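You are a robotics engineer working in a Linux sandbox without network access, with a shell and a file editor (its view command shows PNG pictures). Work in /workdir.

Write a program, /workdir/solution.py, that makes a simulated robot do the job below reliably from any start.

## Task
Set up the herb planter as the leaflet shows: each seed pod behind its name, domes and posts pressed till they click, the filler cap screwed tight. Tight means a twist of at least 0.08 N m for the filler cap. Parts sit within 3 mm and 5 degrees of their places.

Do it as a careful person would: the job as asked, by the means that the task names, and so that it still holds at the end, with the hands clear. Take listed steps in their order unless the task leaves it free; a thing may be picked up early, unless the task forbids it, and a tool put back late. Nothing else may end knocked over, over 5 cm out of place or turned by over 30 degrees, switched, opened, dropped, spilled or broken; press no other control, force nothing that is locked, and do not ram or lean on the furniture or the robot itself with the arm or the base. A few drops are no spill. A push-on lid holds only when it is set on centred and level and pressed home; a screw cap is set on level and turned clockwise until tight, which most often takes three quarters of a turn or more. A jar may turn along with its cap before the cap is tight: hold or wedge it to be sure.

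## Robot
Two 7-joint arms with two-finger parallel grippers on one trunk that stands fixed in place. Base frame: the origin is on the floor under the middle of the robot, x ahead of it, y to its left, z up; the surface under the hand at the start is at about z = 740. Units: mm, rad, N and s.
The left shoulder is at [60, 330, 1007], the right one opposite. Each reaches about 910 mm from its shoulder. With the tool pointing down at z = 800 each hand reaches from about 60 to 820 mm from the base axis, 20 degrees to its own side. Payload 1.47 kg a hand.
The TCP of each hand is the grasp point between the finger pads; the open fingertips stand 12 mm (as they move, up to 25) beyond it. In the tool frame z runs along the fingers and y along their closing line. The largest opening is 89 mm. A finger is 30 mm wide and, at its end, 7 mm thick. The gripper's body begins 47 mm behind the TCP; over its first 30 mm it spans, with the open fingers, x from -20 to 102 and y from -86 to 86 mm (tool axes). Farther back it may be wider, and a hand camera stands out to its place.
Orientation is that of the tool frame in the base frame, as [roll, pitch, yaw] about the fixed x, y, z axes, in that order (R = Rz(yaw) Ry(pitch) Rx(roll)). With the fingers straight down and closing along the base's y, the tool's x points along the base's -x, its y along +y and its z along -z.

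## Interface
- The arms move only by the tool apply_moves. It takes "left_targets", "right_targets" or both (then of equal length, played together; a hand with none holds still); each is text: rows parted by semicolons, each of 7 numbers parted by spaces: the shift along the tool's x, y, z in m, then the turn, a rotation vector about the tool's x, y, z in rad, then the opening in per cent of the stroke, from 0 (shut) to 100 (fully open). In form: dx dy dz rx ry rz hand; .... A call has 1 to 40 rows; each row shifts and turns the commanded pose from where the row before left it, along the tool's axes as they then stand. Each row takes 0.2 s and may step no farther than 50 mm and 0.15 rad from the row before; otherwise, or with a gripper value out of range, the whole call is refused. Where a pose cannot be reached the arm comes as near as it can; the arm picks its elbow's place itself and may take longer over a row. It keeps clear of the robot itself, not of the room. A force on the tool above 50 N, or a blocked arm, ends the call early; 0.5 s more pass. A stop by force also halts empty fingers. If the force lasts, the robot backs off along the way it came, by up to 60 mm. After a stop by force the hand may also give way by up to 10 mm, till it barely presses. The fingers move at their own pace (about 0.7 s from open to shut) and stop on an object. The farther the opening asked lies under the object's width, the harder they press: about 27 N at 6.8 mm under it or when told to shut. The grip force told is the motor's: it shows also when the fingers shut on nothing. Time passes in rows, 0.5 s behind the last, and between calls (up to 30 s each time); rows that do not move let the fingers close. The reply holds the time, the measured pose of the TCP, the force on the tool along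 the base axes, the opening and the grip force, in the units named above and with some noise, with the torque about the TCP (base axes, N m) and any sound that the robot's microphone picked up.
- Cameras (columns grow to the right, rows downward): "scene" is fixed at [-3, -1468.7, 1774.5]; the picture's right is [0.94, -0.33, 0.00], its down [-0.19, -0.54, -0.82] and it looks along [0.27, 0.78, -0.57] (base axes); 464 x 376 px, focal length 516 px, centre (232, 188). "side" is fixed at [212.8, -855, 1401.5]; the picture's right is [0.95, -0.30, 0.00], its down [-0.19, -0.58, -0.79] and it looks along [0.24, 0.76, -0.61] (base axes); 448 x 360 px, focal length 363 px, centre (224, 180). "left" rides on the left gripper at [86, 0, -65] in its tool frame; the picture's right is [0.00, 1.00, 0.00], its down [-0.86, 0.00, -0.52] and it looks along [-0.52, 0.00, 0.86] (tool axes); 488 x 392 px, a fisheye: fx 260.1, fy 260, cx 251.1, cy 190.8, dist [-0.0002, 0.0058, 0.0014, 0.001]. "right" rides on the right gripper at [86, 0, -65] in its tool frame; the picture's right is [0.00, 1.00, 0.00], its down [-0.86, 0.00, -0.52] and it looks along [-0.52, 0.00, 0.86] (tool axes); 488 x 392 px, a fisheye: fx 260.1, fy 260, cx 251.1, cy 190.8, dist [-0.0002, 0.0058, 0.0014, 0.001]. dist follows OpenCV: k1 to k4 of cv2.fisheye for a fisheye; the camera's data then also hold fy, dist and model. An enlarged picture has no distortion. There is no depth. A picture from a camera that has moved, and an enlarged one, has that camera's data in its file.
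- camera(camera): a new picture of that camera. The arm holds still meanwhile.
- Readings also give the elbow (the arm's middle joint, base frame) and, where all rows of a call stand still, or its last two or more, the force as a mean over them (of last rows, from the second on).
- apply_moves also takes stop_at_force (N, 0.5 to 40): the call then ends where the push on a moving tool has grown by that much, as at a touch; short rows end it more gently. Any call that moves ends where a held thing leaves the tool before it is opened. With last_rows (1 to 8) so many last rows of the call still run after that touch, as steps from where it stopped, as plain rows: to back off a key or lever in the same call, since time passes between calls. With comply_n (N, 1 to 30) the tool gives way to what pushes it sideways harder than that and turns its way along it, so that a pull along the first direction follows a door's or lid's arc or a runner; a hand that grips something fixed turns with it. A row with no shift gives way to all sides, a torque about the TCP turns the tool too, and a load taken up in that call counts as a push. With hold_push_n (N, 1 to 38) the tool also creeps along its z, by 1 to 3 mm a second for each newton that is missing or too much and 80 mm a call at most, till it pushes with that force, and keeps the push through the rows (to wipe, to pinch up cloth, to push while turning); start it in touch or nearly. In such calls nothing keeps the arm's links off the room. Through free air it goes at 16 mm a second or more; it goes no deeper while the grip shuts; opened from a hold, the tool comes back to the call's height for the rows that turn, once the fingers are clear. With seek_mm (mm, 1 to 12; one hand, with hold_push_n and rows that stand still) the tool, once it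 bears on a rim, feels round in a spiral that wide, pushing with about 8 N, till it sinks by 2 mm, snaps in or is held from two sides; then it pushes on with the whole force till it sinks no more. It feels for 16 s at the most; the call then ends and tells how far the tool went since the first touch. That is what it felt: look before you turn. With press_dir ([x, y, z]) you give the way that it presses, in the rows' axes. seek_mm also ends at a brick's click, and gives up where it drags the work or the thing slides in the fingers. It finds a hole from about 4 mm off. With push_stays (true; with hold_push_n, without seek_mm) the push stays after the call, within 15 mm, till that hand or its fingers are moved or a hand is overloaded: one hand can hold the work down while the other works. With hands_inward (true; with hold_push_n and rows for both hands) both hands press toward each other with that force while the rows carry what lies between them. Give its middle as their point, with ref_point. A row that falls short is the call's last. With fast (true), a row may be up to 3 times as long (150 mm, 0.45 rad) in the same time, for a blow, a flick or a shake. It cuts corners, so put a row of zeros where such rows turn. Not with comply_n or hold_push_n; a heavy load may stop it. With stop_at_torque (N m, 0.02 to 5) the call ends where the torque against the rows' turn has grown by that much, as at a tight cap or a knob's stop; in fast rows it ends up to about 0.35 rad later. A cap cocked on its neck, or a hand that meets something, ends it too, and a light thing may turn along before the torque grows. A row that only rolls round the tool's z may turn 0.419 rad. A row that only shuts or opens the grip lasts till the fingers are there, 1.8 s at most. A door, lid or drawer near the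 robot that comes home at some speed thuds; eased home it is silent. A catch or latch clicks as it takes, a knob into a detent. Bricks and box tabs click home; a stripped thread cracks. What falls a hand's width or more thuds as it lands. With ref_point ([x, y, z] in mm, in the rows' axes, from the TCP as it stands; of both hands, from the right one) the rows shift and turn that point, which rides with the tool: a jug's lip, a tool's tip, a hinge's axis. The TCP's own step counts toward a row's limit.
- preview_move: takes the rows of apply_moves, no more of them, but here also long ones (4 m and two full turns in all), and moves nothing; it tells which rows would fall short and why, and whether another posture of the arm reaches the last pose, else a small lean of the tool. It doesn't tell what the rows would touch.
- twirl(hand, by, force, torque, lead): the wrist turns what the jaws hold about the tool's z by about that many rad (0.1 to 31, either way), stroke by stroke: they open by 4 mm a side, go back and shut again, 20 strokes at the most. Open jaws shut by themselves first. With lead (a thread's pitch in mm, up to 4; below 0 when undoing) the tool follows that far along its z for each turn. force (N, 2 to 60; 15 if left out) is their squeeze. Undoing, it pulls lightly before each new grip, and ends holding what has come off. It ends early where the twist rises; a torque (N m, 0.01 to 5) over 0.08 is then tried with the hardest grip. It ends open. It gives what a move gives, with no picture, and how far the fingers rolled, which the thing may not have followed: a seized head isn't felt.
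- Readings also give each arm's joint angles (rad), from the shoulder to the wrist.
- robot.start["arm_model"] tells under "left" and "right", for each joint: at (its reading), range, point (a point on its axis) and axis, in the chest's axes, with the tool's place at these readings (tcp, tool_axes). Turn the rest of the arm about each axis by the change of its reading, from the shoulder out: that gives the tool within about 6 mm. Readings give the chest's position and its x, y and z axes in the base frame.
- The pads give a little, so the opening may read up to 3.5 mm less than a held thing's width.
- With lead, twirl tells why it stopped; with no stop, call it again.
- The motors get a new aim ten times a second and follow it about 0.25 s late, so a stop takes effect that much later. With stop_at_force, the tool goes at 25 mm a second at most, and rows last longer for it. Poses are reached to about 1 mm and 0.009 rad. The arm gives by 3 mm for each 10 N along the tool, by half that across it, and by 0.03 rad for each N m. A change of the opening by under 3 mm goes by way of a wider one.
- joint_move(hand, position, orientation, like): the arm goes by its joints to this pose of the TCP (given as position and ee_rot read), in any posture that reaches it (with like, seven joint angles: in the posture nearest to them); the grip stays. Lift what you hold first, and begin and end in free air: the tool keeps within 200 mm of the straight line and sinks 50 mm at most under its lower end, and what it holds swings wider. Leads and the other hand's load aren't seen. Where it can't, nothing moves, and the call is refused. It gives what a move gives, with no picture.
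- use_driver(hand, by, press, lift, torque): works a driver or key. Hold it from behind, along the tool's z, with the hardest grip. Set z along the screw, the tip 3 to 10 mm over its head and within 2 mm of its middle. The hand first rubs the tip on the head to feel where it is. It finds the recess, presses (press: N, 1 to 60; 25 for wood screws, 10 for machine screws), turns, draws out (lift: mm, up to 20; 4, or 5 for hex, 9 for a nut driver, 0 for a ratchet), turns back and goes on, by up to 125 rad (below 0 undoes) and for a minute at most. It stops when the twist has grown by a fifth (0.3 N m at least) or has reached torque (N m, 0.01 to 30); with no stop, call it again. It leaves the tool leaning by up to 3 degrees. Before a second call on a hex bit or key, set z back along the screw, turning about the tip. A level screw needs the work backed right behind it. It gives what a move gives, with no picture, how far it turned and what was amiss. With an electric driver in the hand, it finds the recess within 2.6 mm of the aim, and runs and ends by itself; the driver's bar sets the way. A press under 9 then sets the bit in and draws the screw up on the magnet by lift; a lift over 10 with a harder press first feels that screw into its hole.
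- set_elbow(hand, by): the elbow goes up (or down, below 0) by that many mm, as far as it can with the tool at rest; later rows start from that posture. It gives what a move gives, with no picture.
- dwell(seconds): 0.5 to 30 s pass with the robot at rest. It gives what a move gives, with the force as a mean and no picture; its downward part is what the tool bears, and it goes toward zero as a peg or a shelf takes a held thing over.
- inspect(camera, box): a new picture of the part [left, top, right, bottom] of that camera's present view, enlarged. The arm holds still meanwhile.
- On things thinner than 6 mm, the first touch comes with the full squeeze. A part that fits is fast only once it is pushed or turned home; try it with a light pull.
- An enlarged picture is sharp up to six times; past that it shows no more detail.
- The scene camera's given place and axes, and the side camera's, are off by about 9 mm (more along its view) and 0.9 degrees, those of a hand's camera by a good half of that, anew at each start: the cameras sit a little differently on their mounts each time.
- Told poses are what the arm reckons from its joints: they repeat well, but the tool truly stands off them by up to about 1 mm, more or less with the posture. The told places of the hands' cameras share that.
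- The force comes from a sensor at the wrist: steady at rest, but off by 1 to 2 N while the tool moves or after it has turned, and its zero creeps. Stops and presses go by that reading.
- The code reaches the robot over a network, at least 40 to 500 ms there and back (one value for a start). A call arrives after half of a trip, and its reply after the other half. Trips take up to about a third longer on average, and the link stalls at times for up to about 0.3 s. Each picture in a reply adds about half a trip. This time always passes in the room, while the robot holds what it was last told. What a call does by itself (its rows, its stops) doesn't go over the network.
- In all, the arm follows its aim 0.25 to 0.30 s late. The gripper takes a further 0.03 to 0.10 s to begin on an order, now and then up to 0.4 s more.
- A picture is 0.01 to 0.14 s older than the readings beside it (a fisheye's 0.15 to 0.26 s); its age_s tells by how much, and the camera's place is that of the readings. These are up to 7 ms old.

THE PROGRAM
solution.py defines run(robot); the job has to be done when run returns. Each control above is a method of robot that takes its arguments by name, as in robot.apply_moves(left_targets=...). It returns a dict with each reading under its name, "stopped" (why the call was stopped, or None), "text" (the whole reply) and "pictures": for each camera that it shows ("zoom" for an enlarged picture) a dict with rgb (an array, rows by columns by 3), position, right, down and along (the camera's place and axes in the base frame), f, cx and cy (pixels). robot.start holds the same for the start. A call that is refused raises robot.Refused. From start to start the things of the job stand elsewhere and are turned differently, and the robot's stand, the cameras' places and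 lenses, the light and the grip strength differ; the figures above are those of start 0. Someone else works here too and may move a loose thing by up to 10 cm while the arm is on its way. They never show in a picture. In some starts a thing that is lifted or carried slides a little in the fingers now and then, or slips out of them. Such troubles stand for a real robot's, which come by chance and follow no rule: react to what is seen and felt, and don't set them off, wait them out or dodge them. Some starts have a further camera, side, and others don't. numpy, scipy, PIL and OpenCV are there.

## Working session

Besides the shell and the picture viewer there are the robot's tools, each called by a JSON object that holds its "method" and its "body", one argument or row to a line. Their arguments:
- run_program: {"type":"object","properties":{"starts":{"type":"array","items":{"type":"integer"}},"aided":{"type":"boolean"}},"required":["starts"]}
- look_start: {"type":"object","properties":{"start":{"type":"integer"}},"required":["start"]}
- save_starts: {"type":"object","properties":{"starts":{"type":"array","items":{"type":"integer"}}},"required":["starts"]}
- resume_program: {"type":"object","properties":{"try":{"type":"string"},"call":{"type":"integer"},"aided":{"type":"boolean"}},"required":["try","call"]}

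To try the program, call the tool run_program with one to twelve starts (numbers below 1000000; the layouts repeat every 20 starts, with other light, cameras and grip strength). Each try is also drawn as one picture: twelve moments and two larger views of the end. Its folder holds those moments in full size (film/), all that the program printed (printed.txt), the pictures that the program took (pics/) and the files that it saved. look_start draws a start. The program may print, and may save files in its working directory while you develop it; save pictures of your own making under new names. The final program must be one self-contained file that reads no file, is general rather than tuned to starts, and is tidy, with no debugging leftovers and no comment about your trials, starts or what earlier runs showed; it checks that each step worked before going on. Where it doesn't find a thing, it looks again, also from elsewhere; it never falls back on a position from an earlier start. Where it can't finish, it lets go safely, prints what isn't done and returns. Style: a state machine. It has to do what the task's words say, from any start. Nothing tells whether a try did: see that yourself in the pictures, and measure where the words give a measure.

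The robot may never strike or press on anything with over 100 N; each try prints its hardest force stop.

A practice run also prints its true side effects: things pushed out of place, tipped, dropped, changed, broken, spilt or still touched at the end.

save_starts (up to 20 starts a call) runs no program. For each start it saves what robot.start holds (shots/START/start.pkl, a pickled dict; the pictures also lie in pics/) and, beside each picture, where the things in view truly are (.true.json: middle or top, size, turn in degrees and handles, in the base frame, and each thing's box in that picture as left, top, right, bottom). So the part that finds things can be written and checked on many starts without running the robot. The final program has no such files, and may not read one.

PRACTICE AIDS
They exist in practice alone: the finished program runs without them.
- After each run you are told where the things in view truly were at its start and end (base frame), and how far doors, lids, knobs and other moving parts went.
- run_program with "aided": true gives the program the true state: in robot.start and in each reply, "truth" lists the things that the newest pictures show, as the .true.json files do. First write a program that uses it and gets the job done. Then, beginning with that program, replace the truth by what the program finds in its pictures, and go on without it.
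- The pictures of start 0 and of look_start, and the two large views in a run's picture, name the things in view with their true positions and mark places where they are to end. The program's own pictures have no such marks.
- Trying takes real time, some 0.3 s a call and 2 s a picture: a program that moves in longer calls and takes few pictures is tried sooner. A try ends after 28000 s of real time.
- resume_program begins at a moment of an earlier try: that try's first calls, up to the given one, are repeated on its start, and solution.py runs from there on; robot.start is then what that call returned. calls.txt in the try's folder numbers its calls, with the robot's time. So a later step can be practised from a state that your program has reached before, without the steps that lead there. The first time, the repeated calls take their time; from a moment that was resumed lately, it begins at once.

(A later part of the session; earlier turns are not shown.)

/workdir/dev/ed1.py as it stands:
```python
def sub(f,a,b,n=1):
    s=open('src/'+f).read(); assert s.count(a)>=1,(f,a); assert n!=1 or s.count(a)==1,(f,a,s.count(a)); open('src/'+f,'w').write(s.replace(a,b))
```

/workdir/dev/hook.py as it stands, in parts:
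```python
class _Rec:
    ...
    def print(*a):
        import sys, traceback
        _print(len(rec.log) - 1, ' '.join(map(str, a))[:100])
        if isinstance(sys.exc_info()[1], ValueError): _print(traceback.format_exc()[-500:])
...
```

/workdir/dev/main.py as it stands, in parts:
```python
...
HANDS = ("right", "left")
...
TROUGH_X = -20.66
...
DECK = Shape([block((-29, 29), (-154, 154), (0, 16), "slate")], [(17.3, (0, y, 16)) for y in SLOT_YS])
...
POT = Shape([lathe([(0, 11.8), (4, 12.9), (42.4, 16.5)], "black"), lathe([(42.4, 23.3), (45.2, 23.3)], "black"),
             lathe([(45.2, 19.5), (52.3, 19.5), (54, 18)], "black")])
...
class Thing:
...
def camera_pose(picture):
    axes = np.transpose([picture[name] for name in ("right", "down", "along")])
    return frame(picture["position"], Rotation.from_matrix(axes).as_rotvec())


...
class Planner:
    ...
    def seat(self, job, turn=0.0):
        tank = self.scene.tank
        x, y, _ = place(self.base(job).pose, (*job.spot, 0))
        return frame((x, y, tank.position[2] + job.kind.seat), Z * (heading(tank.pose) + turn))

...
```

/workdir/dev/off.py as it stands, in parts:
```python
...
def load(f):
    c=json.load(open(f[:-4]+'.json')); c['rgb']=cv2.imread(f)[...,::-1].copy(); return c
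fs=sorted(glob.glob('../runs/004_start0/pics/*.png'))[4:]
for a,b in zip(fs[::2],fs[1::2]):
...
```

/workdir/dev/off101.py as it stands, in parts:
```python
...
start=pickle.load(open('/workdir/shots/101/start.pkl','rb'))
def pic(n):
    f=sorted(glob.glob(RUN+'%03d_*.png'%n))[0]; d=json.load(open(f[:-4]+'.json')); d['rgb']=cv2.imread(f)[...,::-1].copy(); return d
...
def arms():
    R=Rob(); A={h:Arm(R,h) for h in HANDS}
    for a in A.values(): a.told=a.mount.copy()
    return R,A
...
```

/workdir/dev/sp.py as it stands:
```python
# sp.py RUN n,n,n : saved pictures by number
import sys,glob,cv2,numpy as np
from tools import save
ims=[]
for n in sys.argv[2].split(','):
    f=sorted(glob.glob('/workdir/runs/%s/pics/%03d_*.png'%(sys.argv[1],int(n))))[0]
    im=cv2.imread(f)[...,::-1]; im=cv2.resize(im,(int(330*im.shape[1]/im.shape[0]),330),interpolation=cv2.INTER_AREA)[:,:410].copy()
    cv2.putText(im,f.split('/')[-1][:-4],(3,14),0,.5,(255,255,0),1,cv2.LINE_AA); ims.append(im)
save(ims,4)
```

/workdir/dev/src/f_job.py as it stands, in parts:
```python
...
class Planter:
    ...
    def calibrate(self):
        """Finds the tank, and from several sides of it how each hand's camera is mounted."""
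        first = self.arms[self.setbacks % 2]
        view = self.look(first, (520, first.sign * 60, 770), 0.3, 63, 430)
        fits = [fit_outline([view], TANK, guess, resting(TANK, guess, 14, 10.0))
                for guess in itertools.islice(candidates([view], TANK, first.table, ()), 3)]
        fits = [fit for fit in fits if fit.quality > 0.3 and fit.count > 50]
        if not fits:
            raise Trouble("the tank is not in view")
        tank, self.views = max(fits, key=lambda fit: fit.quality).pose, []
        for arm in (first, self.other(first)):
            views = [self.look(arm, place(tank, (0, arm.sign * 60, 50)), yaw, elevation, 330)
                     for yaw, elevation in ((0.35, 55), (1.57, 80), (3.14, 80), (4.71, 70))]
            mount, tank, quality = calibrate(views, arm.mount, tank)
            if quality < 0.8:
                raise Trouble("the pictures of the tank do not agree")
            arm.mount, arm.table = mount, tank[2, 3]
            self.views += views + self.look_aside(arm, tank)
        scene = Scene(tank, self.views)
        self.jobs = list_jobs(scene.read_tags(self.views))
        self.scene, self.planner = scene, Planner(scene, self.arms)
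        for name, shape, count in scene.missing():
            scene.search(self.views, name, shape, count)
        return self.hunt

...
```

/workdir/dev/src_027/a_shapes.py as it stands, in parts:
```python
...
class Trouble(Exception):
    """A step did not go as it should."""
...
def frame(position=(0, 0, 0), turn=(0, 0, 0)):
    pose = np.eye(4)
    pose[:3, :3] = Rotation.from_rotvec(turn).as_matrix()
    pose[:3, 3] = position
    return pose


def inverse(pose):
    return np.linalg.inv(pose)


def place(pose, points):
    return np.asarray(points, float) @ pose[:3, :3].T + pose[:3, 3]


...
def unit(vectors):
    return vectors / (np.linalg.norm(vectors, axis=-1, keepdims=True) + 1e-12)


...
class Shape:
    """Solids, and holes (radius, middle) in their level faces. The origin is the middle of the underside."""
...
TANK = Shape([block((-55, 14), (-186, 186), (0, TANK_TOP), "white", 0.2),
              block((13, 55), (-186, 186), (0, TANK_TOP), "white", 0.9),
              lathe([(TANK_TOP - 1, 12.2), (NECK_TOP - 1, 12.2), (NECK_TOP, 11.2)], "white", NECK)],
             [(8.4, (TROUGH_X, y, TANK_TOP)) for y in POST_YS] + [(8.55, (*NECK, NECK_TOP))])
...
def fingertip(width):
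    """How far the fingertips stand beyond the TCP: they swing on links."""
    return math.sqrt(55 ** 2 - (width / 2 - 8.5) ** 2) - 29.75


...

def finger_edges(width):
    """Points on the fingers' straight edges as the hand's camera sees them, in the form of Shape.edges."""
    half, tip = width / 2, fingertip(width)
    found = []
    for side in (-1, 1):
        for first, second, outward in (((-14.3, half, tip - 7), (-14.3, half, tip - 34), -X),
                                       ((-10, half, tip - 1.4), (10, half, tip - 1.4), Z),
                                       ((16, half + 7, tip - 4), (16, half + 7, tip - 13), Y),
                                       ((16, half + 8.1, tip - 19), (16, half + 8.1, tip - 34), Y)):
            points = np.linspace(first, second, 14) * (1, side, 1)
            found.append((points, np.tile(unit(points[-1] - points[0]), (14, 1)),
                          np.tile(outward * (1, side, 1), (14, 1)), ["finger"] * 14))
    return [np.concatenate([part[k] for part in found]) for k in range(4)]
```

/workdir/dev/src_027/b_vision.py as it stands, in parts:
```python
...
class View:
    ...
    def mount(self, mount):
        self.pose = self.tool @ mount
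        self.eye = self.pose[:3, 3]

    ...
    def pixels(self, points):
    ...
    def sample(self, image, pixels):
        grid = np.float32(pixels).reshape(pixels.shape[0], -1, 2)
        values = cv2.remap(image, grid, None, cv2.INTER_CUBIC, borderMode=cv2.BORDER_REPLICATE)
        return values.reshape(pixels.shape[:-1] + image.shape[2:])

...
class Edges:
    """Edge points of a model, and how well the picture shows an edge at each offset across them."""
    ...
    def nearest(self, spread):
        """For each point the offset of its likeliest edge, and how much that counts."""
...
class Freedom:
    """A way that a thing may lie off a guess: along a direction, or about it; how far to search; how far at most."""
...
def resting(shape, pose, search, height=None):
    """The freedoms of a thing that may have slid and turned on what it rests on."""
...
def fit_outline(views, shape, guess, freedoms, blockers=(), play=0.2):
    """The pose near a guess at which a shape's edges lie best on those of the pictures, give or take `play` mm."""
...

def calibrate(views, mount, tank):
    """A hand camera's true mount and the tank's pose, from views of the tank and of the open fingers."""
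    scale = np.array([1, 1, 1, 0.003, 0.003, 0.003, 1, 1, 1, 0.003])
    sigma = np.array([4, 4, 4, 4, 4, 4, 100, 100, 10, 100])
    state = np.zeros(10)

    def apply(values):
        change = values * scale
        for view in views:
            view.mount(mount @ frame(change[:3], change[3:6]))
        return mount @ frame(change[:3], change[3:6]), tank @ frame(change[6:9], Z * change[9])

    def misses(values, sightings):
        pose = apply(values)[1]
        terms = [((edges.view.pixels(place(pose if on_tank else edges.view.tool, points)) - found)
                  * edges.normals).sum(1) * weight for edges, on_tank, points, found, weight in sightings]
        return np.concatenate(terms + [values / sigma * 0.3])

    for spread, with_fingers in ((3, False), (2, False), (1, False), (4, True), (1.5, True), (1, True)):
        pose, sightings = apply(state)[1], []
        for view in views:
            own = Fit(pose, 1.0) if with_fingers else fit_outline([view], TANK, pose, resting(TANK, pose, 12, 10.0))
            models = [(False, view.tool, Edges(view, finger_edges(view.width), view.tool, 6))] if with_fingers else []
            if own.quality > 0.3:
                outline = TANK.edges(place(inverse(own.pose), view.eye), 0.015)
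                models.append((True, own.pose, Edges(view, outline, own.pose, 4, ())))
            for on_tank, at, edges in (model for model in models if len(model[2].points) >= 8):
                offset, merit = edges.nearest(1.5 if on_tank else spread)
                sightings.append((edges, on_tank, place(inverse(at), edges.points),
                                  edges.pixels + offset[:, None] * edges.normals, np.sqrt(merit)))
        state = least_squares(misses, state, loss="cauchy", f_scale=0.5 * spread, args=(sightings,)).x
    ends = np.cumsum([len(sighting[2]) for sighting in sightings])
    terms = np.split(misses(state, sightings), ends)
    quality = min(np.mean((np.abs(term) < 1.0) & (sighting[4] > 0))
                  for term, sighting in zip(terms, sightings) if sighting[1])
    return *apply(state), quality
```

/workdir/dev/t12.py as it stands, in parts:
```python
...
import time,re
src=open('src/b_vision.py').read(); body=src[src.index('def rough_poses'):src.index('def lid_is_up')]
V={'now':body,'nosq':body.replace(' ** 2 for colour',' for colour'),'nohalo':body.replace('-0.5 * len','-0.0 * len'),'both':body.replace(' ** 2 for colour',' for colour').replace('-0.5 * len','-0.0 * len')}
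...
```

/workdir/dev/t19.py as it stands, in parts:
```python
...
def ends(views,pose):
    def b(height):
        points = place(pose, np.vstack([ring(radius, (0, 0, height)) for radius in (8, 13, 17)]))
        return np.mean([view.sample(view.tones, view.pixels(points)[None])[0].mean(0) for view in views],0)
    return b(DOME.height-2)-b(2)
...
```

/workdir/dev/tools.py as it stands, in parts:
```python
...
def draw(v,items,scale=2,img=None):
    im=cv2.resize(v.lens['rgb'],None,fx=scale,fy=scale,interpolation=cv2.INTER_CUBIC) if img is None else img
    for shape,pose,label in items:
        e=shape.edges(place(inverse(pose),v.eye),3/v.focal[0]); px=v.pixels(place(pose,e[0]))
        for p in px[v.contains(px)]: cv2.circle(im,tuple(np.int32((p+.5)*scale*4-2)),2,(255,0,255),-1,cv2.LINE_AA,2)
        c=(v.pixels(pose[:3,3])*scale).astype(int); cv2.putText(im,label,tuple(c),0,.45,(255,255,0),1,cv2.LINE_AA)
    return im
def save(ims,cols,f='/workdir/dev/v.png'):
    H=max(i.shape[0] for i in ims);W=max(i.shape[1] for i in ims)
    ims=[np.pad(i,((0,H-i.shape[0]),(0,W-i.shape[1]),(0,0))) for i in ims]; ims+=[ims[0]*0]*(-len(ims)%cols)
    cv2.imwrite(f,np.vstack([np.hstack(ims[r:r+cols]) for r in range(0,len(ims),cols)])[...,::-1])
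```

```bash
cd /workdir/dev; rm -rf src_029; cp -r src src_029; cat > e.py <<'E'
from ed1 import sub
s=open('src/b_vision.py').read(); i=s.index('def calibrate(')
s=s[:i]+'''def calibrate(views, mount, tank):
    """A hand camera's true mount and the tank's pose, from views of the tank and of the open fingers.

    In an overexposed picture bright things look a little too large and dark ones too small; that is fitted as well.
    """
    scale = np.array([1, 1, 1, 0.003, 0.003, 0.003, 1, 1, 1, 0.003])
    sigma = np.array([4, 4, 4, 3, 3, 3, 100, 100, 10, 100, 0.3, 0.3])
    state = np.zeros(12)

    def apply(values):
        change = values[:10] * scale
        for view in views:
            view.mount(mount @ frame(change[:3], change[3:6]))
        return mount @ frame(change[:3], change[3:6]), tank @ frame(change[6:9], Z * change[9])

    def sight(view, shape, guess, search):
        """Points of a shape's edges, and where the picture shows them."""
        blockers = () if shape is TANK else None
        freedoms = resting(TANK, guess, 12, 10.0) if shape is TANK else [Freedom(axis, 9) for axis in view.pose[:3, :3].T]
        pose = fit_outline([view], shape, guess, freedoms, blockers).pose if search else guess
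        edges = Edges(view, shape.edges(place(inverse(pose), view.eye), 0.015), pose, 4, blockers)
        if len(edges.points) < 8:
            raise Trouble("too little of the tank is in view")
        offset, merit = edges.nearest(1.5)
        return edges, shape is TANK, place(inverse(pose), edges.points), edges.pixels + offset[:, None] * edges.normals, merit

    def misses(values):
        pose = apply(values)[1]
        return [(((edges.view.pixels(place(pose if on_tank else edges.view.tool, points)) - found) * edges.normals).sum(1)
                 + values[10 + on_tank]) * np.sqrt(merit) for edges, on_tank, points, found, merit in sightings]

    for spread, search in ((4, True), (2, True), (1.5, False), (1, False), (1, False)):
        pose = apply(state)[1]
        sightings = [sight(view, *model, search) for view in views for model in ((TANK, pose), (Fingers(view.width), view.tool))]
        state = least_squares(lambda values: np.concatenate(misses(values) + [0.1 * values / sigma] * 25), state,
                              loss="cauchy", f_scale=0.5 * spread).x
    shares = [np.mean((np.abs(term) < 1.0) & (sighting[4] > 0)) for term, sighting in zip(misses(state), sightings)]
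    global LAST; LAST = 'fing %.2f bloom %.2f %.2f' % (np.mean(shares[1::2]), *state[10:])
    return *apply(state), min(*shares[::2], np.mean(shares[1::2]))
'''
open('src/b_vision.py','w').write(s)
s=open('src/a_shapes.py').read(); i=s.index('def finger_edges(')
s=s[:i]+'''class Fingers:
    """The fingers' straight edges as the hand's camera sees them; it can be fitted like a Shape."""
    middle, radius = np.zeros(3), 60.0

    def __init__(self, width):
        self.half, self.tip = width / 2, fingertip(width)

    def edges(self, _eye, _grain):
        half, tip, found = self.half, self.tip, []
        for side in (-1, 1):
            for first, second, outward in (((-14.3, half, tip - 7), (-14.3, half, tip - 34), -X),
                                           ((-10, half, tip - 1.4), (10, half, tip - 1.4), Z),
                                           ((16, half + 7, tip - 4), (16, half + 7, tip - 13), Y),
                                           ((16, half + 8.1, tip - 19), (16, half + 8.1, tip - 34), Y)):
                points = np.linspace(first, second, 14) * (1, side, 1)
                found.append((points, np.tile(unit(points[-1] - points[0]), (14, 1)),
                              np.tile(outward * (1, side, 1), (14, 1)), ["finger"] * 14))
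        return [np.concatenate([part[k] for part in found]) for k in range(4)]
'''
open('src/a_shapes.py','w').write(s)
E
python e.py; export OMP_NUM_THREADS=1; time (python t25.py new 0:16 > a.log 2>&1 & sleep 1; python t25.py new 16:31 > b.log 2>&1; wait); cat a.log b.log
cat > t26.py <<'E'
import pickle,numpy as np,sys
np.set_printoptions(suppress=True,precision=2,linewidth=150)
L=lambda n:{**pickle.load(open('cal_%s_0.pkl'%n,'rb')),**pickle.load(open('cal_%s_16.pkl'%n,'rb'))}
o,n=L('old'),L(sys.argv[1]); D=[]
for k in o:
    for h in (0,1):
        d=n[k][h][1]-o[k][h][1]
        if np.abs(d[:3]).max()>.6 or np.abs(d[3:]).max()>5: print(k,h,o[k][h][1],n[k][h][1])
        else: D.append(d)
print('mean',np.mean(D,0),'std',np.std(D,0))
for nm,r in (('old',o),('new',n)):
    ks=[k for k in r if k not in('101','69','62')]
    print(nm,'z',np.mean([r[k][h][0][2,3] for k in ks for h in (0,1)]).round(2),np.std([r[k][h][0][2,3] for k in ks for h in (0,1)]).round(2),'mount mean',np.mean([r[k][h][1] for k in ks for h in (0,1)],0),'std',np.std([r[k][h][1] for k in ks for h in (0,1)],0))
E
python t26.py new
```

```text
101 z 740.0 739.5 dxy [-1.6  0.5] dh 2 q 0.85 0.74 clip 0.02 0.19 fing 0.85 bloom -0.09 0.23 fing 0.96 bloom -0.19 1.06
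85 z 739.3 738.9 dxy [-0.3 -0.1] dh -1 q 0.97 0.85 clip 0.00 0.03 fing 0.97 bloom -0.15 0.27 fing 0.85 bloom -0.12 0.44
91 z 740.2 739.5 dxy [-0.4  0.2] dh 0 q 0.75 0.88 clip 0.00 0.04 fing 0.75 bloom 0.01 0.04 fing 0.88 bloom 0.02 0.12
90 z 738.7 739.5 dxy [-0.   0.8] dh -0 q 0.90 0.96 clip 0.00 0.00 fing 0.90 bloom -0.19 0.46 fing 0.96 bloom -0.07 0.17
89 z 739.0 739.2 dxy [0.3 0. ] dh -3 q 0.94 0.96 clip 0.00 0.00 fing 0.94 bloom 0.00 0.17 fing 0.96 bloom -0.06 0.37
88 z 739.6 739.4 dxy [-0.  1.] dh 1 q 0.97 0.96 clip 0.00 0.00 fing 0.97 bloom -0.01 0.15 fing 0.96 bloom -0.12 0.29
87 z 740.1 738.9 dxy [-0.6 -0.2] dh -2 q 0.85 0.90 clip 0.00 0.00 fing 0.85 bloom 0.02 0.07 fing 0.90 bloom -0.06 0.31
86 z 739.1 739.5 dxy [-0.   0.5] dh -2 q 0.93 0.97 clip 0.00 0.00 fing 0.93 bloom -0.01 0.26 fing 0.97 bloom 0.05 0.09
84 z 739.8 739.9 dxy [0.7 1.3] dh 6 q 0.84 0.97 clip 0.04 0.00 fing 0.84 bloom 0.00 0.08 fing 0.97 bloom 0.01 0.13
83 z 740.7 739.3 dxy [ 0.1 -0.6] dh -3 q 0.99 0.86 clip 0.00 0.00 fing 1.00 bloom -0.01 0.20 fing 0.86 bloom -0.10 0.35
82 z 739.3 739.8 dxy [-0.3  0.1] dh -1 q 0.98 0.95 clip 0.00 0.00 fing 0.98 bloom 0.09 0.21 fing 0.95 bloom -0.17 0.20
81 z 740.2 739.4 dxy [0.5 0.2] dh -2 q 0.89 0.95 clip 0.00 0.00 fing 0.89 bloom -0.21 0.30 fing 0.95 bloom 0.08 0.14
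80 z 739.3 739.8 dxy [-0.2 -0.3] dh -2 q 0.97 0.87 clip 0.00 0.00 fing 0.97 bloom -0.11 0.30 fing 0.87 bloom -0.06 0.18
79 z 740.1 740.3 dxy [-0.1 -0.3] dh -2 q 0.98 0.95 clip 0.00 0.00 fing 0.98 bloom -0.14 0.22 fing 0.95 bloom -0.05 0.12
78 z 739.7 739.9 dxy [-0.2 -1.1] dh -5 q 0.86 0.86 clip 0.00 0.01 fing 0.86 bloom 0.11 0.08 fing 0.86 bloom -0.13 0.29
77 z 740.2 740.1 dxy [ 0.1 -0.5] dh -1 q 0.96 0.98 clip 0.00 0.00 fing 0.96 bloom -0.02 0.08 fing 0.98 bloom -0.15 0.13
76 z 739.9 740.4 dxy [-0.3  0.5] dh -3 q 0.75 0.95 clip 0.00 0.00 fing 0.75 bloom -0.10 0.11 fing 0.95 bloom -0.15 0.11
75 z 739.4 739.8 dxy [0.2 0.4] dh 0 q 0.95 0.95 clip 0.03 0.01 fing 0.95 bloom -0.04 0.25 fing 0.95 bloom -0.12 0.13
74 z 740.2 739.4 dxy [-0.1 -0.1] dh 1 q 0.97 0.85 clip 0.00 0.00 fing 0.99 bloom 0.04 0.03 fing 0.85 bloom -0.06 0.26
73 z 739.7 739.9 dxy [ 1.5 -0.9] dh 1 q 0.84 0.84 clip 0.04 0.00 fing 0.84 bloom -0.14 0.26 fing 0.84 bloom 0.03 0.31
72 z 739.2 740.6 dxy [0.5 0.3] dh -4 q 0.87 0.95 clip 0.01 0.00 fing 0.87 bloom 0.05 0.11 fing 0.95 bloom -0.31 0.30
71 z 738.9 739.7 dxy [-0.4 -1.3] dh -2 q 0.95 0.96 clip 0.02 0.01 fing 0.95 bloom -0.08 0.25 fing 0.96 bloom -0.04 0.12
70 z 739.4 739.2 dxy [0.5 0.7] dh -2 q 0.86 0.81 clip 0.01 0.00 fing 0.86 bloom -0.14 0.40 fing 0.81 bloom -0.09 0.43
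69 z 739.4 738.8 dxy [3.  4.4] dh -3 q 0.98 0.49 clip 0.00 0.00 fing 0.98 bloom 0.14 0.12 fing 0.49 bloom -0.73 -0.15
68 z 740.7 738.7 dxy [0.4 0.8] dh -1 q 0.96 0.95 clip 0.03 0.00 fing 0.96 bloom -0.10 0.17 fing 0.95 bloom 0.01 0.25
67 z 739.7 740.1 dxy [0.4 0.2] dh 0 q 0.97 0.94 clip 0.00 0.00 fing 0.97 bloom -0.02 0.18 fing 0.94 bloom -0.09 0.26
66 z 740.5 739.9 dxy [-0.9  0.3] dh 1 q 0.93 0.90 clip 0.00 0.00 fing 0.93 bloom -0.07 0.15 fing 0.90 bloom -0.27 0.11
65 z 740.0 739.7 dxy [-0.4 -1. ] dh -2 q 0.98 0.86 clip 0.00 0.00 fing 0.98 bloom -0.14 0.24 fing 0.86 bloom 0.03 0.08
64 z 739.8 739.8 dxy [0.8 0.2] dh -0 q 0.88 0.85 clip 0.00 0.00 fing 0.88 bloom 0.06 0.08 fing 0.85 bloom 0.07 0.14
63 z 740.2 740.1 dxy [0.8 0.6] dh -2 q 0.77 0.96 clip 0.00 0.00 fing 0.77 bloom -0.04 0.12 fing 0.96 bloom 0.03 0.16
62 z 740.7 742.0 dxy [-0.3 -2.3] dh -2 q 0.86 0.97 clip 0.02 0.00 fing 0.86 bloom 0.06 0.09 fing 0.97 bloom -0.09 0.32
101 1 [ -4.11  -4.33   0.44 -10.99  18.66 -62.93] [-1.76  0.9   1.48  8.39 11.39  1.8 ]
69 1 [ -1.86  -3.19  15.46  -9.78  16.27 -19.19] [ 3.26  7.5   7.15 27.54  1.71 -3.9 ]
mean [-0.    0.1  -0.08  0.69  0.02 -0.01] std [0.02 0.1  0.08 0.47 0.09 0.23]
old z 740.43 0.43 mount mean [-0.7   0.64  1.05 -1.1  -0.33 -0.99] std [3.33 2.88 5.54 5.48 5.47 6.24]
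new z 739.71 0.49 mount mean [-0.7   0.74  0.97 -0.4  -0.31 -1.  ] std [3.32 2.9  5.52 5.45 5.45 6.18]
real	1m2.649s
user	1m58.815s
sys	0m1.121s
```

```bash
cd /workdir/dev; cat > e.py <<'E'
from ed1 import sub
s=open('src/b_vision.py').read(); i=s.index('def calibrate(')
s=s[:i]+'''def calibrate(views, mount, tank):
    """A hand camera's true mount and the tank's pose, from views of the tank and of the open fingers.

    Overexposed white spreads over its edges; the last of the fitted values is by how many pixels.
    """
    scale = np.array([1, 1, 1, 0.003, 0.003, 0.003, 1, 1, 1, 0.003, 1])
    sigma = np.array([4, 4, 6, 3, 3, 3, 100, 100, 10, 100, 0.5])
    state = np.zeros(11)

    def apply(values):
        change = values * scale
        for view in views:
            view.mount(mount @ frame(change[:3], change[3:6]))
        return mount @ frame(change[:3], change[3:6]), tank @ frame(change[6:9], Z * change[9])

    def sight(view, shape, pose, search):
        """Points of a shape's edges, where the picture shows them, how much each counts and whether it is overexposed."""
        blockers = () if shape is TANK else None
        if search and shape is TANK:
            pose = fit_outline([view], TANK, pose, resting(TANK, pose, 12, 10.0)).pose
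        elif search:
            freedoms = [Freedom(axis, span) for axis, span in zip(view.pose[:3, :3].T, (10, 10, 18))]
            pose = fit_outline([view], shape, pose, freedoms, blockers).pose
        edges = Edges(view, shape.edges(place(inverse(pose), view.eye), 0.015), pose, 4, blockers)
        if len(edges.points) < 8:
            raise Trouble("too little of the tank is in view")
        offset, merit = edges.nearest(1.5)
        found = edges.pixels + offset[:, None] * edges.normals
        clipped = (view.sample(view.rgb, (found - 3 * edges.normals)[None])[0] > 248).mean(1)
        return edges, shape is TANK, place(inverse(pose), edges.points), found, np.sqrt(merit), clipped

    def misses(values):
        pose = apply(values)[1]
        return [(((edges.view.pixels(place(pose if on_tank else edges.view.tool, points)) - found) * edges.normals).sum(1)
                 + values[10] * clipped) * weight for edges, on_tank, points, found, weight, clipped in sightings]

    for spread, search in ((4, True), (2, True), (1.5, False), (1, False), (1, False)):
        pose = apply(state)[1]
        sightings = [sight(view, *model, search) for view in views for model in ((TANK, pose), (Fingers(view.width), view.tool))]
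        state = least_squares(lambda values: np.concatenate(misses(values) + [0.1 * values / sigma] * 25), state,
                              loss="cauchy", f_scale=0.5 * spread).x
    shares = [np.mean((np.abs(term) < 1.0) & (sighting[4] > 0)) for term, sighting in zip(misses(state), sightings)]
    global LAST; LAST = 'fing %.2f tank %.2f bloom %.2f' % (np.mean(shares[1::2]), min(shares[::2]), state[10])
    return *apply(state), min(*shares[::2], np.mean(shares[1::2]))
'''
open('src/b_vision.py','w').write(s)
E
python e.py; export OMP_NUM_THREADS=1; time (python t25.py new 0:16 > a.log 2>&1 & sleep 1; python t25.py new 16:31 > b.log 2>&1; wait); cat a.log b.log | cut -d' ' -f1-9,16-; python t26.py new
```

```text
101 z 740.5 739.1 dxy [-1.6  0.4] dh 0.19 fing 0.85 tank 0.99 bloom 0.16 fing 0.96 tank 0.90 bloom 1.14
85 z 740.2 739.9 dxy [-0.4  0.1] dh 0.03 fing 0.95 tank 0.97 bloom -0.03 fing 0.86 tank 0.96 bloom 0.28
91 z 740.3 739.7 dxy [-0.4  0.2] dh 0.04 fing 0.75 tank 0.99 bloom -0.14 fing 0.88 tank 0.98 bloom 0.16
90 z 740.4 740.1 dxy [-0.  1.] dh 0.00 fing 0.90 tank 0.95 bloom 0.00 fing 0.97 tank 0.99 bloom 0.03
89 z 739.6 740.5 dxy [0.3 0.2] dh -3 fing 0.94 tank 0.97 bloom 0.00 fing 0.96 tank 0.93 bloom 0.00
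88 z 740.2 740.4 dxy [-0.   1.2] 0.00 0.00 fing 0.97 tank 0.99 bloom 0.00 fing 0.97 tank 0.97 bloom 0.09
87 z 740.4 740.2 dxy [-0.6 -0.1] dh -2 fing 0.85 tank 0.99 bloom 0.12 fing 0.89 tank 0.99 bloom 0.00
86 z 740.0 739.9 dxy [-0.   0.6] 0.00 0.00 fing 0.93 tank 0.97 bloom 0.17 fing 0.97 tank 0.99 bloom 0.03
84 z 739.5 740.4 dxy [0.8 1.3] dh 6 fing 0.83 tank 0.99 bloom 0.21 fing 0.97 tank 0.99 bloom -0.15
83 z 741.2 740.6 dxy [ 0.1 -0.5] dh 0.00 fing 1.00 tank 0.97 bloom 0.13 fing 0.87 tank 0.95 bloom 0.00
82 z 740.2 740.4 dxy [-0.2  0.2] dh 0.00 fing 0.98 tank 0.98 bloom 0.28 fing 0.95 tank 0.98 bloom 0.19
81 z 741.2 740.0 dxy [0.5 0.3] dh -3 fing 0.87 tank 0.98 bloom 0.42 fing 0.95 tank 0.97 bloom 0.12
80 z 740.3 740.6 dxy [-0.2 -0.2] dh -1 fing 0.97 tank 0.98 bloom 0.00 fing 0.86 tank 0.98 bloom -0.49
79 z 740.8 740.7 dxy [-0.2 -0.1] dh -2 fing 0.98 tank 0.99 bloom 0.16 fing 0.95 tank 0.98 bloom 0.26
78 z 740.1 740.7 dxy [-0.2 -1. ] dh 0.01 fing 0.86 tank 1.00 bloom 0.03 fing 0.86 tank 0.99 bloom 0.15
77 z 740.5 740.5 dxy [ 0.1 -0.5] dh 0.00 fing 0.96 tank 1.00 bloom 0.07 fing 0.98 tank 0.97 bloom 0.00
76 z 740.3 740.7 dxy [-0.3  0.6] dh 0.00 fing 0.75 tank 0.96 bloom 0.13 fing 0.94 tank 0.97 bloom 0.04
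75 z 740.1 740.4 dxy [0.2 0.5] dh 0 fing 0.96 tank 0.96 bloom 0.12 fing 0.95 tank 0.99 bloom -0.19
74 z 740.2 740.4 dxy [-0.1  0. ] 0.00 0.00 fing 0.99 tank 0.97 bloom 0.13 fing 0.85 tank 0.96 bloom 0.05
73 z 740.2 741.5 dxy [ 1.6 -0.8] dh 0.00 fing 0.84 tank 0.97 bloom 0.18 fing 0.84 tank 0.98 bloom -0.59
72 z 739.6 741.6 dxy [0.6 0.4] dh -4 fing 0.87 tank 0.99 bloom 0.04 fing 0.96 tank 0.94 bloom 0.04
71 z 739.8 740.1 dxy [-0.3 -1.2] dh -1 fing 0.95 tank 0.99 bloom 0.05 fing 0.96 tank 0.97 bloom 0.08
70 z 740.7 740.7 dxy [0.5 0.9] dh -2 fing 0.85 tank 0.97 bloom 0.16 fing 0.82 tank 0.95 bloom 0.00
69 z 739.7 740.7 dxy [ 0.8 -1.3] dh 0.00 fing 0.99 tank 0.98 bloom 0.17 fing 0.79 tank 0.99 bloom 0.07
68 z 741.2 739.6 dxy [0.4 1. ] dh 0.00 fing 0.97 tank 0.98 bloom 0.06 fing 0.94 tank 0.98 bloom 0.00
67 z 740.4 741.0 dxy [0.4 0.4] dh 1 fing 0.97 tank 1.00 bloom 0.03 fing 0.96 tank 0.94 bloom 0.00
66 z 741.1 740.1 dxy [-0.9  0.3] dh 0.00 fing 0.92 tank 0.95 bloom 0.11 fing 0.86 tank 0.98 bloom 0.07
65 z 740.8 740.0 dxy [-0.4 -0.9] dh -2 fing 0.98 tank 0.99 bloom 0.28 fing 0.86 tank 0.98 bloom 0.18
64 z 740.1 740.4 dxy [0.8 0.2] dh 0 fing 0.87 tank 0.99 bloom -0.12 fing 0.85 tank 0.99 bloom -0.02
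63 z 740.6 740.7 dxy [0.8 0.7] dh -1 fing 0.77 tank 0.98 bloom -0.02 fing 0.95 tank 0.96 bloom -0.13
62 z 740.7 743.1 dxy [-0.3 -2.2] dh -2 fing 0.86 tank 0.96 bloom 0.18 fing 0.96 tank 0.96 bloom 0.14
101 1 [ -4.11  -4.33   0.44 -10.99  18.66 -62.93] [-1.76  0.74  1.59  8.29 11.35  1.69]
69 1 [ -1.86  -3.19  15.46  -9.78  16.27 -19.19] [  2.78  -0.88  19.88   1.13   1.42 -11.55]
mean [-0.    0.01 -0.    0.06  0.01  0.  ] std [0.01 0.01 0.01 0.12 0.04 0.07]
old z 740.43 0.43 mount mean [-0.7   0.64  1.05 -1.1  -0.33 -0.99] std [3.33 2.88 5.54 5.48 5.47 6.24]
new z 740.38 0.46 mount mean [-0.7   0.64  1.05 -1.06 -0.32 -0.98] std [3.33 2.88 5.54 5.49 5.46 6.2 ]
real	1m3.894s
user	2m1.535s
sys	0m1.294s
```

```bash
cd /workdir/dev; cat > e.py <<'E'
from ed1 import sub
sub('b_vision.py','''    global LAST; LAST = 'fing %.2f tank %.2f bloom %.2f' % (np.mean(shares[1::2]), min(shares[::2]), state[10])
''','')
sub('b_vision.py','(10, 10, 18)','(10, 10, 20)')
sub('f_job.py','''            mount, tank, quality = calibrate(views, arm.mount, tank)
            if quality < 0.8:
                raise Trouble("the pictures of the tank do not agree")
            arm.mount, arm.table = mount, tank[2, 3]
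''','''            mount, seen, quality = calibrate(views, arm.mount, tank)
            if quality < 0.65 or arm is not first and np.abs(place(seen - tank, TANK.points)).max() > 5:
                raise Trouble("the pictures of the tank do not agree")
            arm.mount, arm.table, tank = mount, seen[2, 3], seen
''')
E
python e.py; awk 'length>130' src/*.py; sh mk.sh; python - <<'E'
import pickle,numpy as np
from tools import *
n={**pickle.load(open('cal_new_0.pkl','rb')),**pickle.load(open('cal_new_16.pkl','rb'))}
print(sorted(round(float(np.abs(place(v[0][0]-v[1][0],TANK.points)).max()),1) for v in n.values()))
E
```

```text
[0.3, 0.4, 0.4, 0.5, 0.5, 0.5, 0.5, 0.5, 0.6, 0.6, 0.7, 0.8, 0.8, 0.9, 1.0, 1.0, 1.0, 1.0, 1.1, 1.1, 1.3, 1.3, 1.3, 1.3, 1.4, 1.6, 1.7, 1.9, 2.0, 2.1, 2.4]
```

{"method": "run_program", "body": {
  "starts": [101]
}}

```text
start 101: the program ran to its end; ended at 732 s after 369 calls; force stops 0; side effects: none; picture: runs/031_start101/film.png
truly, at the start (base frame, mm): planter tank middle [520.0, 39.0, 775.0], turned -94.0 degrees; planting deck middle [391.0, 18.0, 748.0], turned -92.0 degrees; net pot middle [401.0, 259.0, 767.0], turned 44.0 degrees; basil seed pod middle [720.0, -214.0, 772.0], turned -83.0 degrees; net pot middle [400.0, 410.0, 767.0], turned -67.0 degrees; sage seed pod middle [638.0, -230.0, 772.0], turned -109.0 degrees; net pot middle [478.0, 275.0, 767.0], turned -105.0 degrees; thyme seed pod middle [669.0, -327.0, 772.0], turned -67.0 degrees; net pot middle [626.0, 434.0, 767.0], turned 122.0 degrees; mint seed pod middle [653.0, -280.0, 772.0], turned -91.0 degrees; net pot middle [499.0, 397.0, 767.0], turned -121.0 degrees; chives seed pod middle [605.0, -353.0, 772.0], turned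 -86.0 degrees; lamp bar middle [644.0, -4.0, 750.0], turned 92.0 degrees; grow dome middle [403.0, -194.0, 755.0], turned 83.0 degrees; grow dome middle [406.0, -271.0, 755.0], turned 0.0 degrees; grow dome middle [404.0, -393.0, 755.0], turned -72.0 degrees
truly, at the end (base frame, mm): planter tank middle [520.0, 38.0, 775.0], turned -94.0 degrees; planting deck middle [499.0, 40.0, 802.0], turned -94.0 degrees; net pot middle [504.0, 101.0, 795.0], turned -4.0 degrees; basil seed pod middle [509.0, 161.0, 802.0], turned -29.0 degrees; net pot middle [509.0, 160.0, 795.0], turned -135.0 degrees; sage seed pod middle [504.0, 100.0, 802.0], turned 7.0 degrees; net pot middle [492.0, -79.0, 795.0], turned 159.0 degrees; thyme seed pod middle [500.0, 41.0, 802.0], turned 49.0 degrees; net pot middle [500.0, 41.0, 795.0], turned 46.0 degrees; mint seed pod middle [496.0, -19.0, 802.0], turned -36.0 degrees; net pot middle [496.0, -19.0, 795.0], turned 158.0 degrees; chives seed pod middle [492.0, -79.0, 802.0], turned -44.0 degrees; lamp bar middle [498.0, 40.0, 947.0], turned 86.0 degrees; grow dome middle [509.0, 160.0, 828.0], turned 79.0 degrees; grow dome middle [496.0, -19.0, 828.0], turned 42.0 degrees; grow dome middle [500.0, 41.0, 828.0], turned 14.0 degrees
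369 The planter is set up.
real 952 cpu 58 calls 370
```

```bash
cd /workdir/dev; cat > ends.py <<'E'
# ends.py PREFIX : the program's last pictures in each try
import sys,glob,cv2,numpy as np,re
from tools import save
ims=[]
for d in sorted(glob.glob('/workdir/runs/%s_start*'%sys.argv[1]),key=lambda d:int(d.split('start')[1])):
    fs=sorted(glob.glob(d+'/pics/*.png'),key=lambda f:int(re.findall(r'/(\d+)_',f)[-1]))
    whole=[f for f in fs if 'zoom' not in f]
    for f in (whole[-1],):
        im=cv2.imread(f)[...,::-1]; im=cv2.resize(im,(int(320*im.shape[1]/im.shape[0]),320),interpolation=cv2.INTER_AREA)[:,:400].copy()
        cv2.putText(im,d.split('_')[-1]+' '+f.split('/')[-1][:-4],(3,14),0,.5,(255,255,0),1,cv2.LINE_AA); ims.append(im)
save(ims,4,'/workdir/dev/v2.png')
E
export OMP_NUM_THREADS=1; python ends.py 029; ls /workdir/runs/029_start93/pics | grep png | sed 's/.png//' | sed -n 20,110p | tr '\n' ' '
```

```text
050_zoom 062_zoom 066_left 076_left 079_left 081_left 083_left 088_right 090_right 093_right 095_right 100_left 108_left 110_zoom 111_zoom 115_zoom 116_zoom 121_left 125_zoom 133_zoom 134_zoom 139_zoom 144_zoom 152_zoom 153_zoom 158_zoom 160_zoom 168_zoom 169_zoom 175_zoom 177_zoom 185_zoom 186_zoom 191_zoom 195_zoom 202_zoom 203_zoom 209_zoom 215_right 217_right 219_right 222_right 226_left 228_left 230_left 232_left 236_zoom 238_zoom 240_zoom 242_zoom 245_zoom 255_right 257_right 260_right 262_right 265_left 267_left 269_left 271_left 276_zoom 278_zoom 280_zoom 282_zoom 285_zoom 292_zoom 293_zoom 298_zoom 300_zoom 308_zoom 309_zoom 314_zoom 316_zoom 324_zoom 325_zoom 330_zoom 332_zoom 339_zoom 340_zoom 346_zoom 348_zoom 355_zoom 356_zoom 361_zoom 363_zoom 371_zoom 372_zoom 377_zoom 379_zoom 387_zoom 388_zoom 393_zoom 
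```

View /workdir/dev/v2.png

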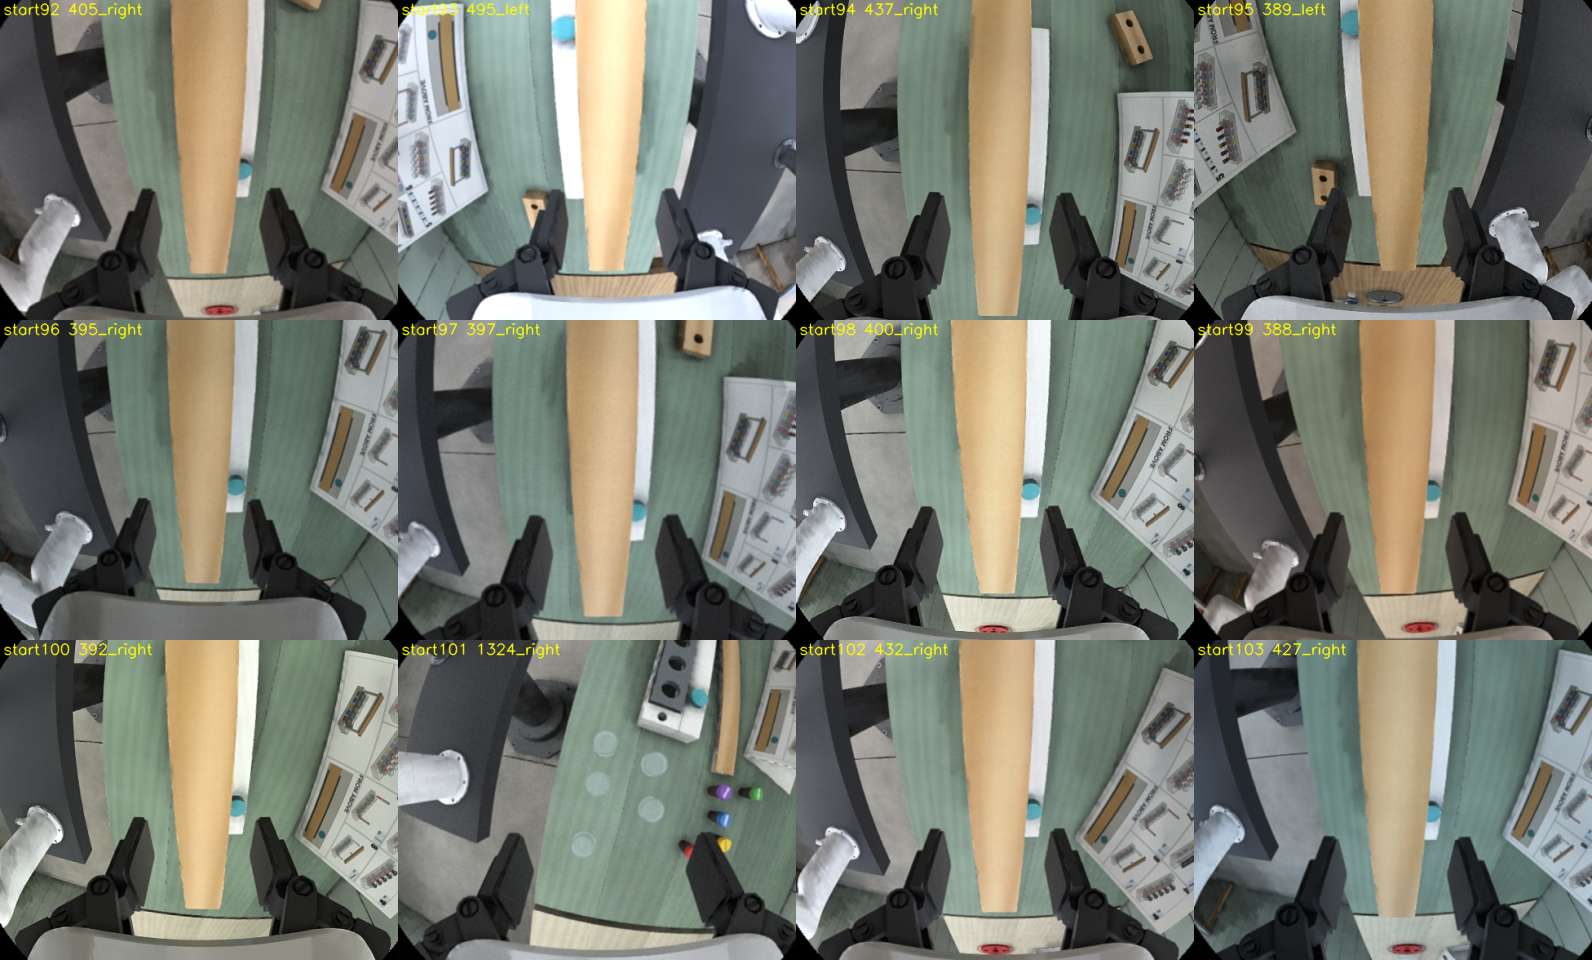

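```bash
cd /workdir/dev; export OMP_NUM_THREADS=1; python sp.py 029_start93 202,203,209,217,236,238,240,245,276,280,285,298
```

```text
(no output)
```

View /workdir/dev/v.png

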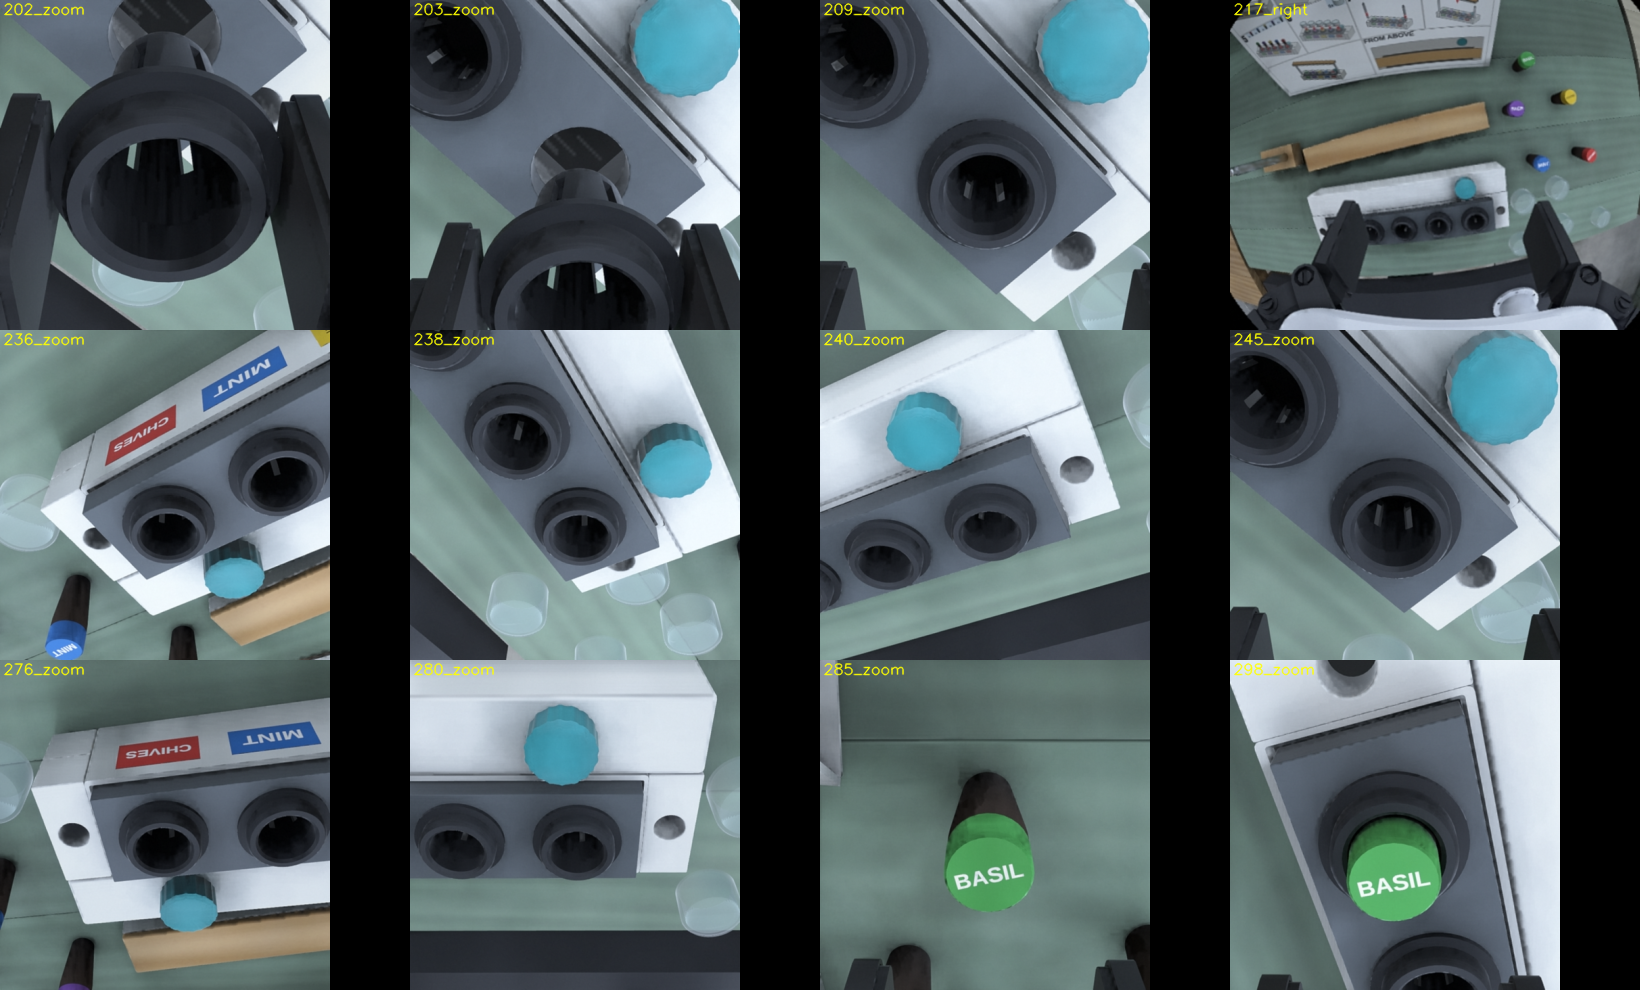

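{"method": "save_starts", "body": {
  "starts": [93]
}}

```text
shots/93: start.pkl, pics/000_scene.true.json, pics/000_right.true.json, pics/000_left.true.json, pics/000_side.true.json
```

```bash
cd /workdir/dev; cat > t27.py <<'E'
import off101
from off101 import *
off101.RUN='/workdir/runs/029_start93/pics/'; off101.start=pickle.load(open('/workdir/shots/93/start.pkl','rb'))
import os
ns=lambda h:[int(f[:3]) for f in sorted(os.listdir(off101.RUN)) if f.endswith(h+'.png') and f[:3]!='000']
R,A=arms(); tank=frame((402,-116,740))
for h,n in (('right',ns('right')[1:5]),('left',ns('left')[:4])):
    a=A[h]; V=[view(R,a,k) for k in n]; a.mount,tank,q=calibrate(V,a.mount,tank); print(h,n,tank[:3,3],q)
def zoom(a,n,w):
    p=pic(n); best=None
    # a zoom's axes are the camera's own
    T=camera_pose(p)@inverse(a.told); R.p=p; a.reading[a.side+'_position']=T[:3,3]; a.reading[a.side+'_ee_rot']=Rotation.from_matrix(T[:3,:3]).as_euler('xyz'); a.reading[a.side+'_gripper_width']=w
    return a.view()
deck=Thing('deck',DECK,tank@frame((TROUGH_X,0,54))); T=Thing('tank',TANK,tank)
ims=[]
for n,y in ((139,120),(158,60),(175,0),(191,-60),(209,-120)):
    for h in HANDS:
        v=zoom(A[h],n,56.); seat=tank@frame((TROUGH_X,y,27.6))
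        f=fit_outline([v],POT,seat,[Freedom(X,2,1.),Freedom(Y,2,1.),Freedom(Z,8,5.)],[T,deck])
        print(n,h,'q %.2f n %d'%(f.quality,f.count),f.pose[:3,3]-seat[:3,3])
        if n in(191,209) and h==sys.argv[1]: ims.append(draw(v,[(POT,f.pose,'')],scale=1))
save(ims,2)
E
OMP_NUM_THREADS=1 python t27.py right
```

```text
right [6, 9, 11, 14] [ 400.29 -115.53  740.14] 0.9107142857142857
left [23, 26, 29, 31] [ 402.28 -115.12  740.75] 0.8370535714285714
139 right q 0.59 n 164 [ 0.46 -0.83  5.42]
139 left q 0.41 n 162 [-0.17  0.34 -0.77]
158 right q 0.41 n 156 [-1.02 -0.19  3.04]
158 left q 0.62 n 83 [-0.3  -0.49 -3.77]
175 right q 0.33 n 157 [-0.71  0.14  6.75]
175 left q 0.42 n 156 [-0.27 -0.36 -1.36]
191 right q 0.40 n 156 [-1.66 -0.22  5.48]
191 left q 0.45 n 157 [-0.49 -0.5  -0.42]
209 right q 0.91 n 196 [-1.86 -2.37  6.78]
209 left q 0.50 n 194 [-0.4   0.39  3.42]
```

```bash
cd /workdir/dev; cat >> t27.py <<'E'
ims=[]
for n,y in ((175,0),(209,-120)):
  for h in HANDS:
    v=zoom(A[h],n,56.); seat=tank@frame((TROUGH_X,y,27.6))
    f=fit_outline([v],POT,seat,[Freedom(X,2,1.),Freedom(Y,2,1.),Freedom(Z,8,5.)],[T,deck])
    for pose,lab in ((seat,'seat'),(f.pose,'fit')):
        im=draw(v,[(POT,pose,'%s %d %s'%(h,n,lab)),(DECK,deck.pose,'')],scale=1); ims.append(np.uint8(255*(cv2.resize(im,(400,400),interpolation=cv2.INTER_AREA)/255.)**.7))
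save(ims,4)
E
OMP_NUM_THREADS=1 python t27.py right >/dev/null; for n in 139 158 175 191 209 245 298; do cut -c1-260 /workdir/runs/029_start93/pics/${n}_zoom.json | grep -o '"f".*'; done; grep -o '"f".*' /workdir/runs/029_start93/pics/000_{left,right}.json
```

```text
"f": 769.2, "cx": 223.6, "cy": 323.8, "age_s": 0.203}
"f": 824.0, "cx": 222.7, "cy": 301.4, "age_s": 0.236}
"f": 823.3, "cx": 226.2, "cy": 306.9, "age_s": 0.246}
"f": 831.0, "cx": 227.9, "cy": 302.0, "age_s": 0.217}
"f": 799.2, "cx": 235.4, "cy": 275.9, "age_s": 0.194}
"f": 712.3, "cx": 229.7, "cy": 307.9, "age_s": 0.178}
"f": 905.2, "cx": 226.7, "cy": 354.3, "age_s": 0.201}
/workdir/runs/029_start93/pics/000_left.json:"f": 260.1, "cx": 251.1, "cy": 190.8, "fy": 260.0, "dist": [-0.0002, 0.0058, 0.0014, 0.001], "model": "fisheye", "age_s": 0.246}
/workdir/runs/029_start93/pics/000_right.json:"f": 260.1, "cx": 251.1, "cy": 190.8, "fy": 260.0, "dist": [-0.0002, 0.0058, 0.0014, 0.001], "model": "fisheye", "age_s": 0.189}
```

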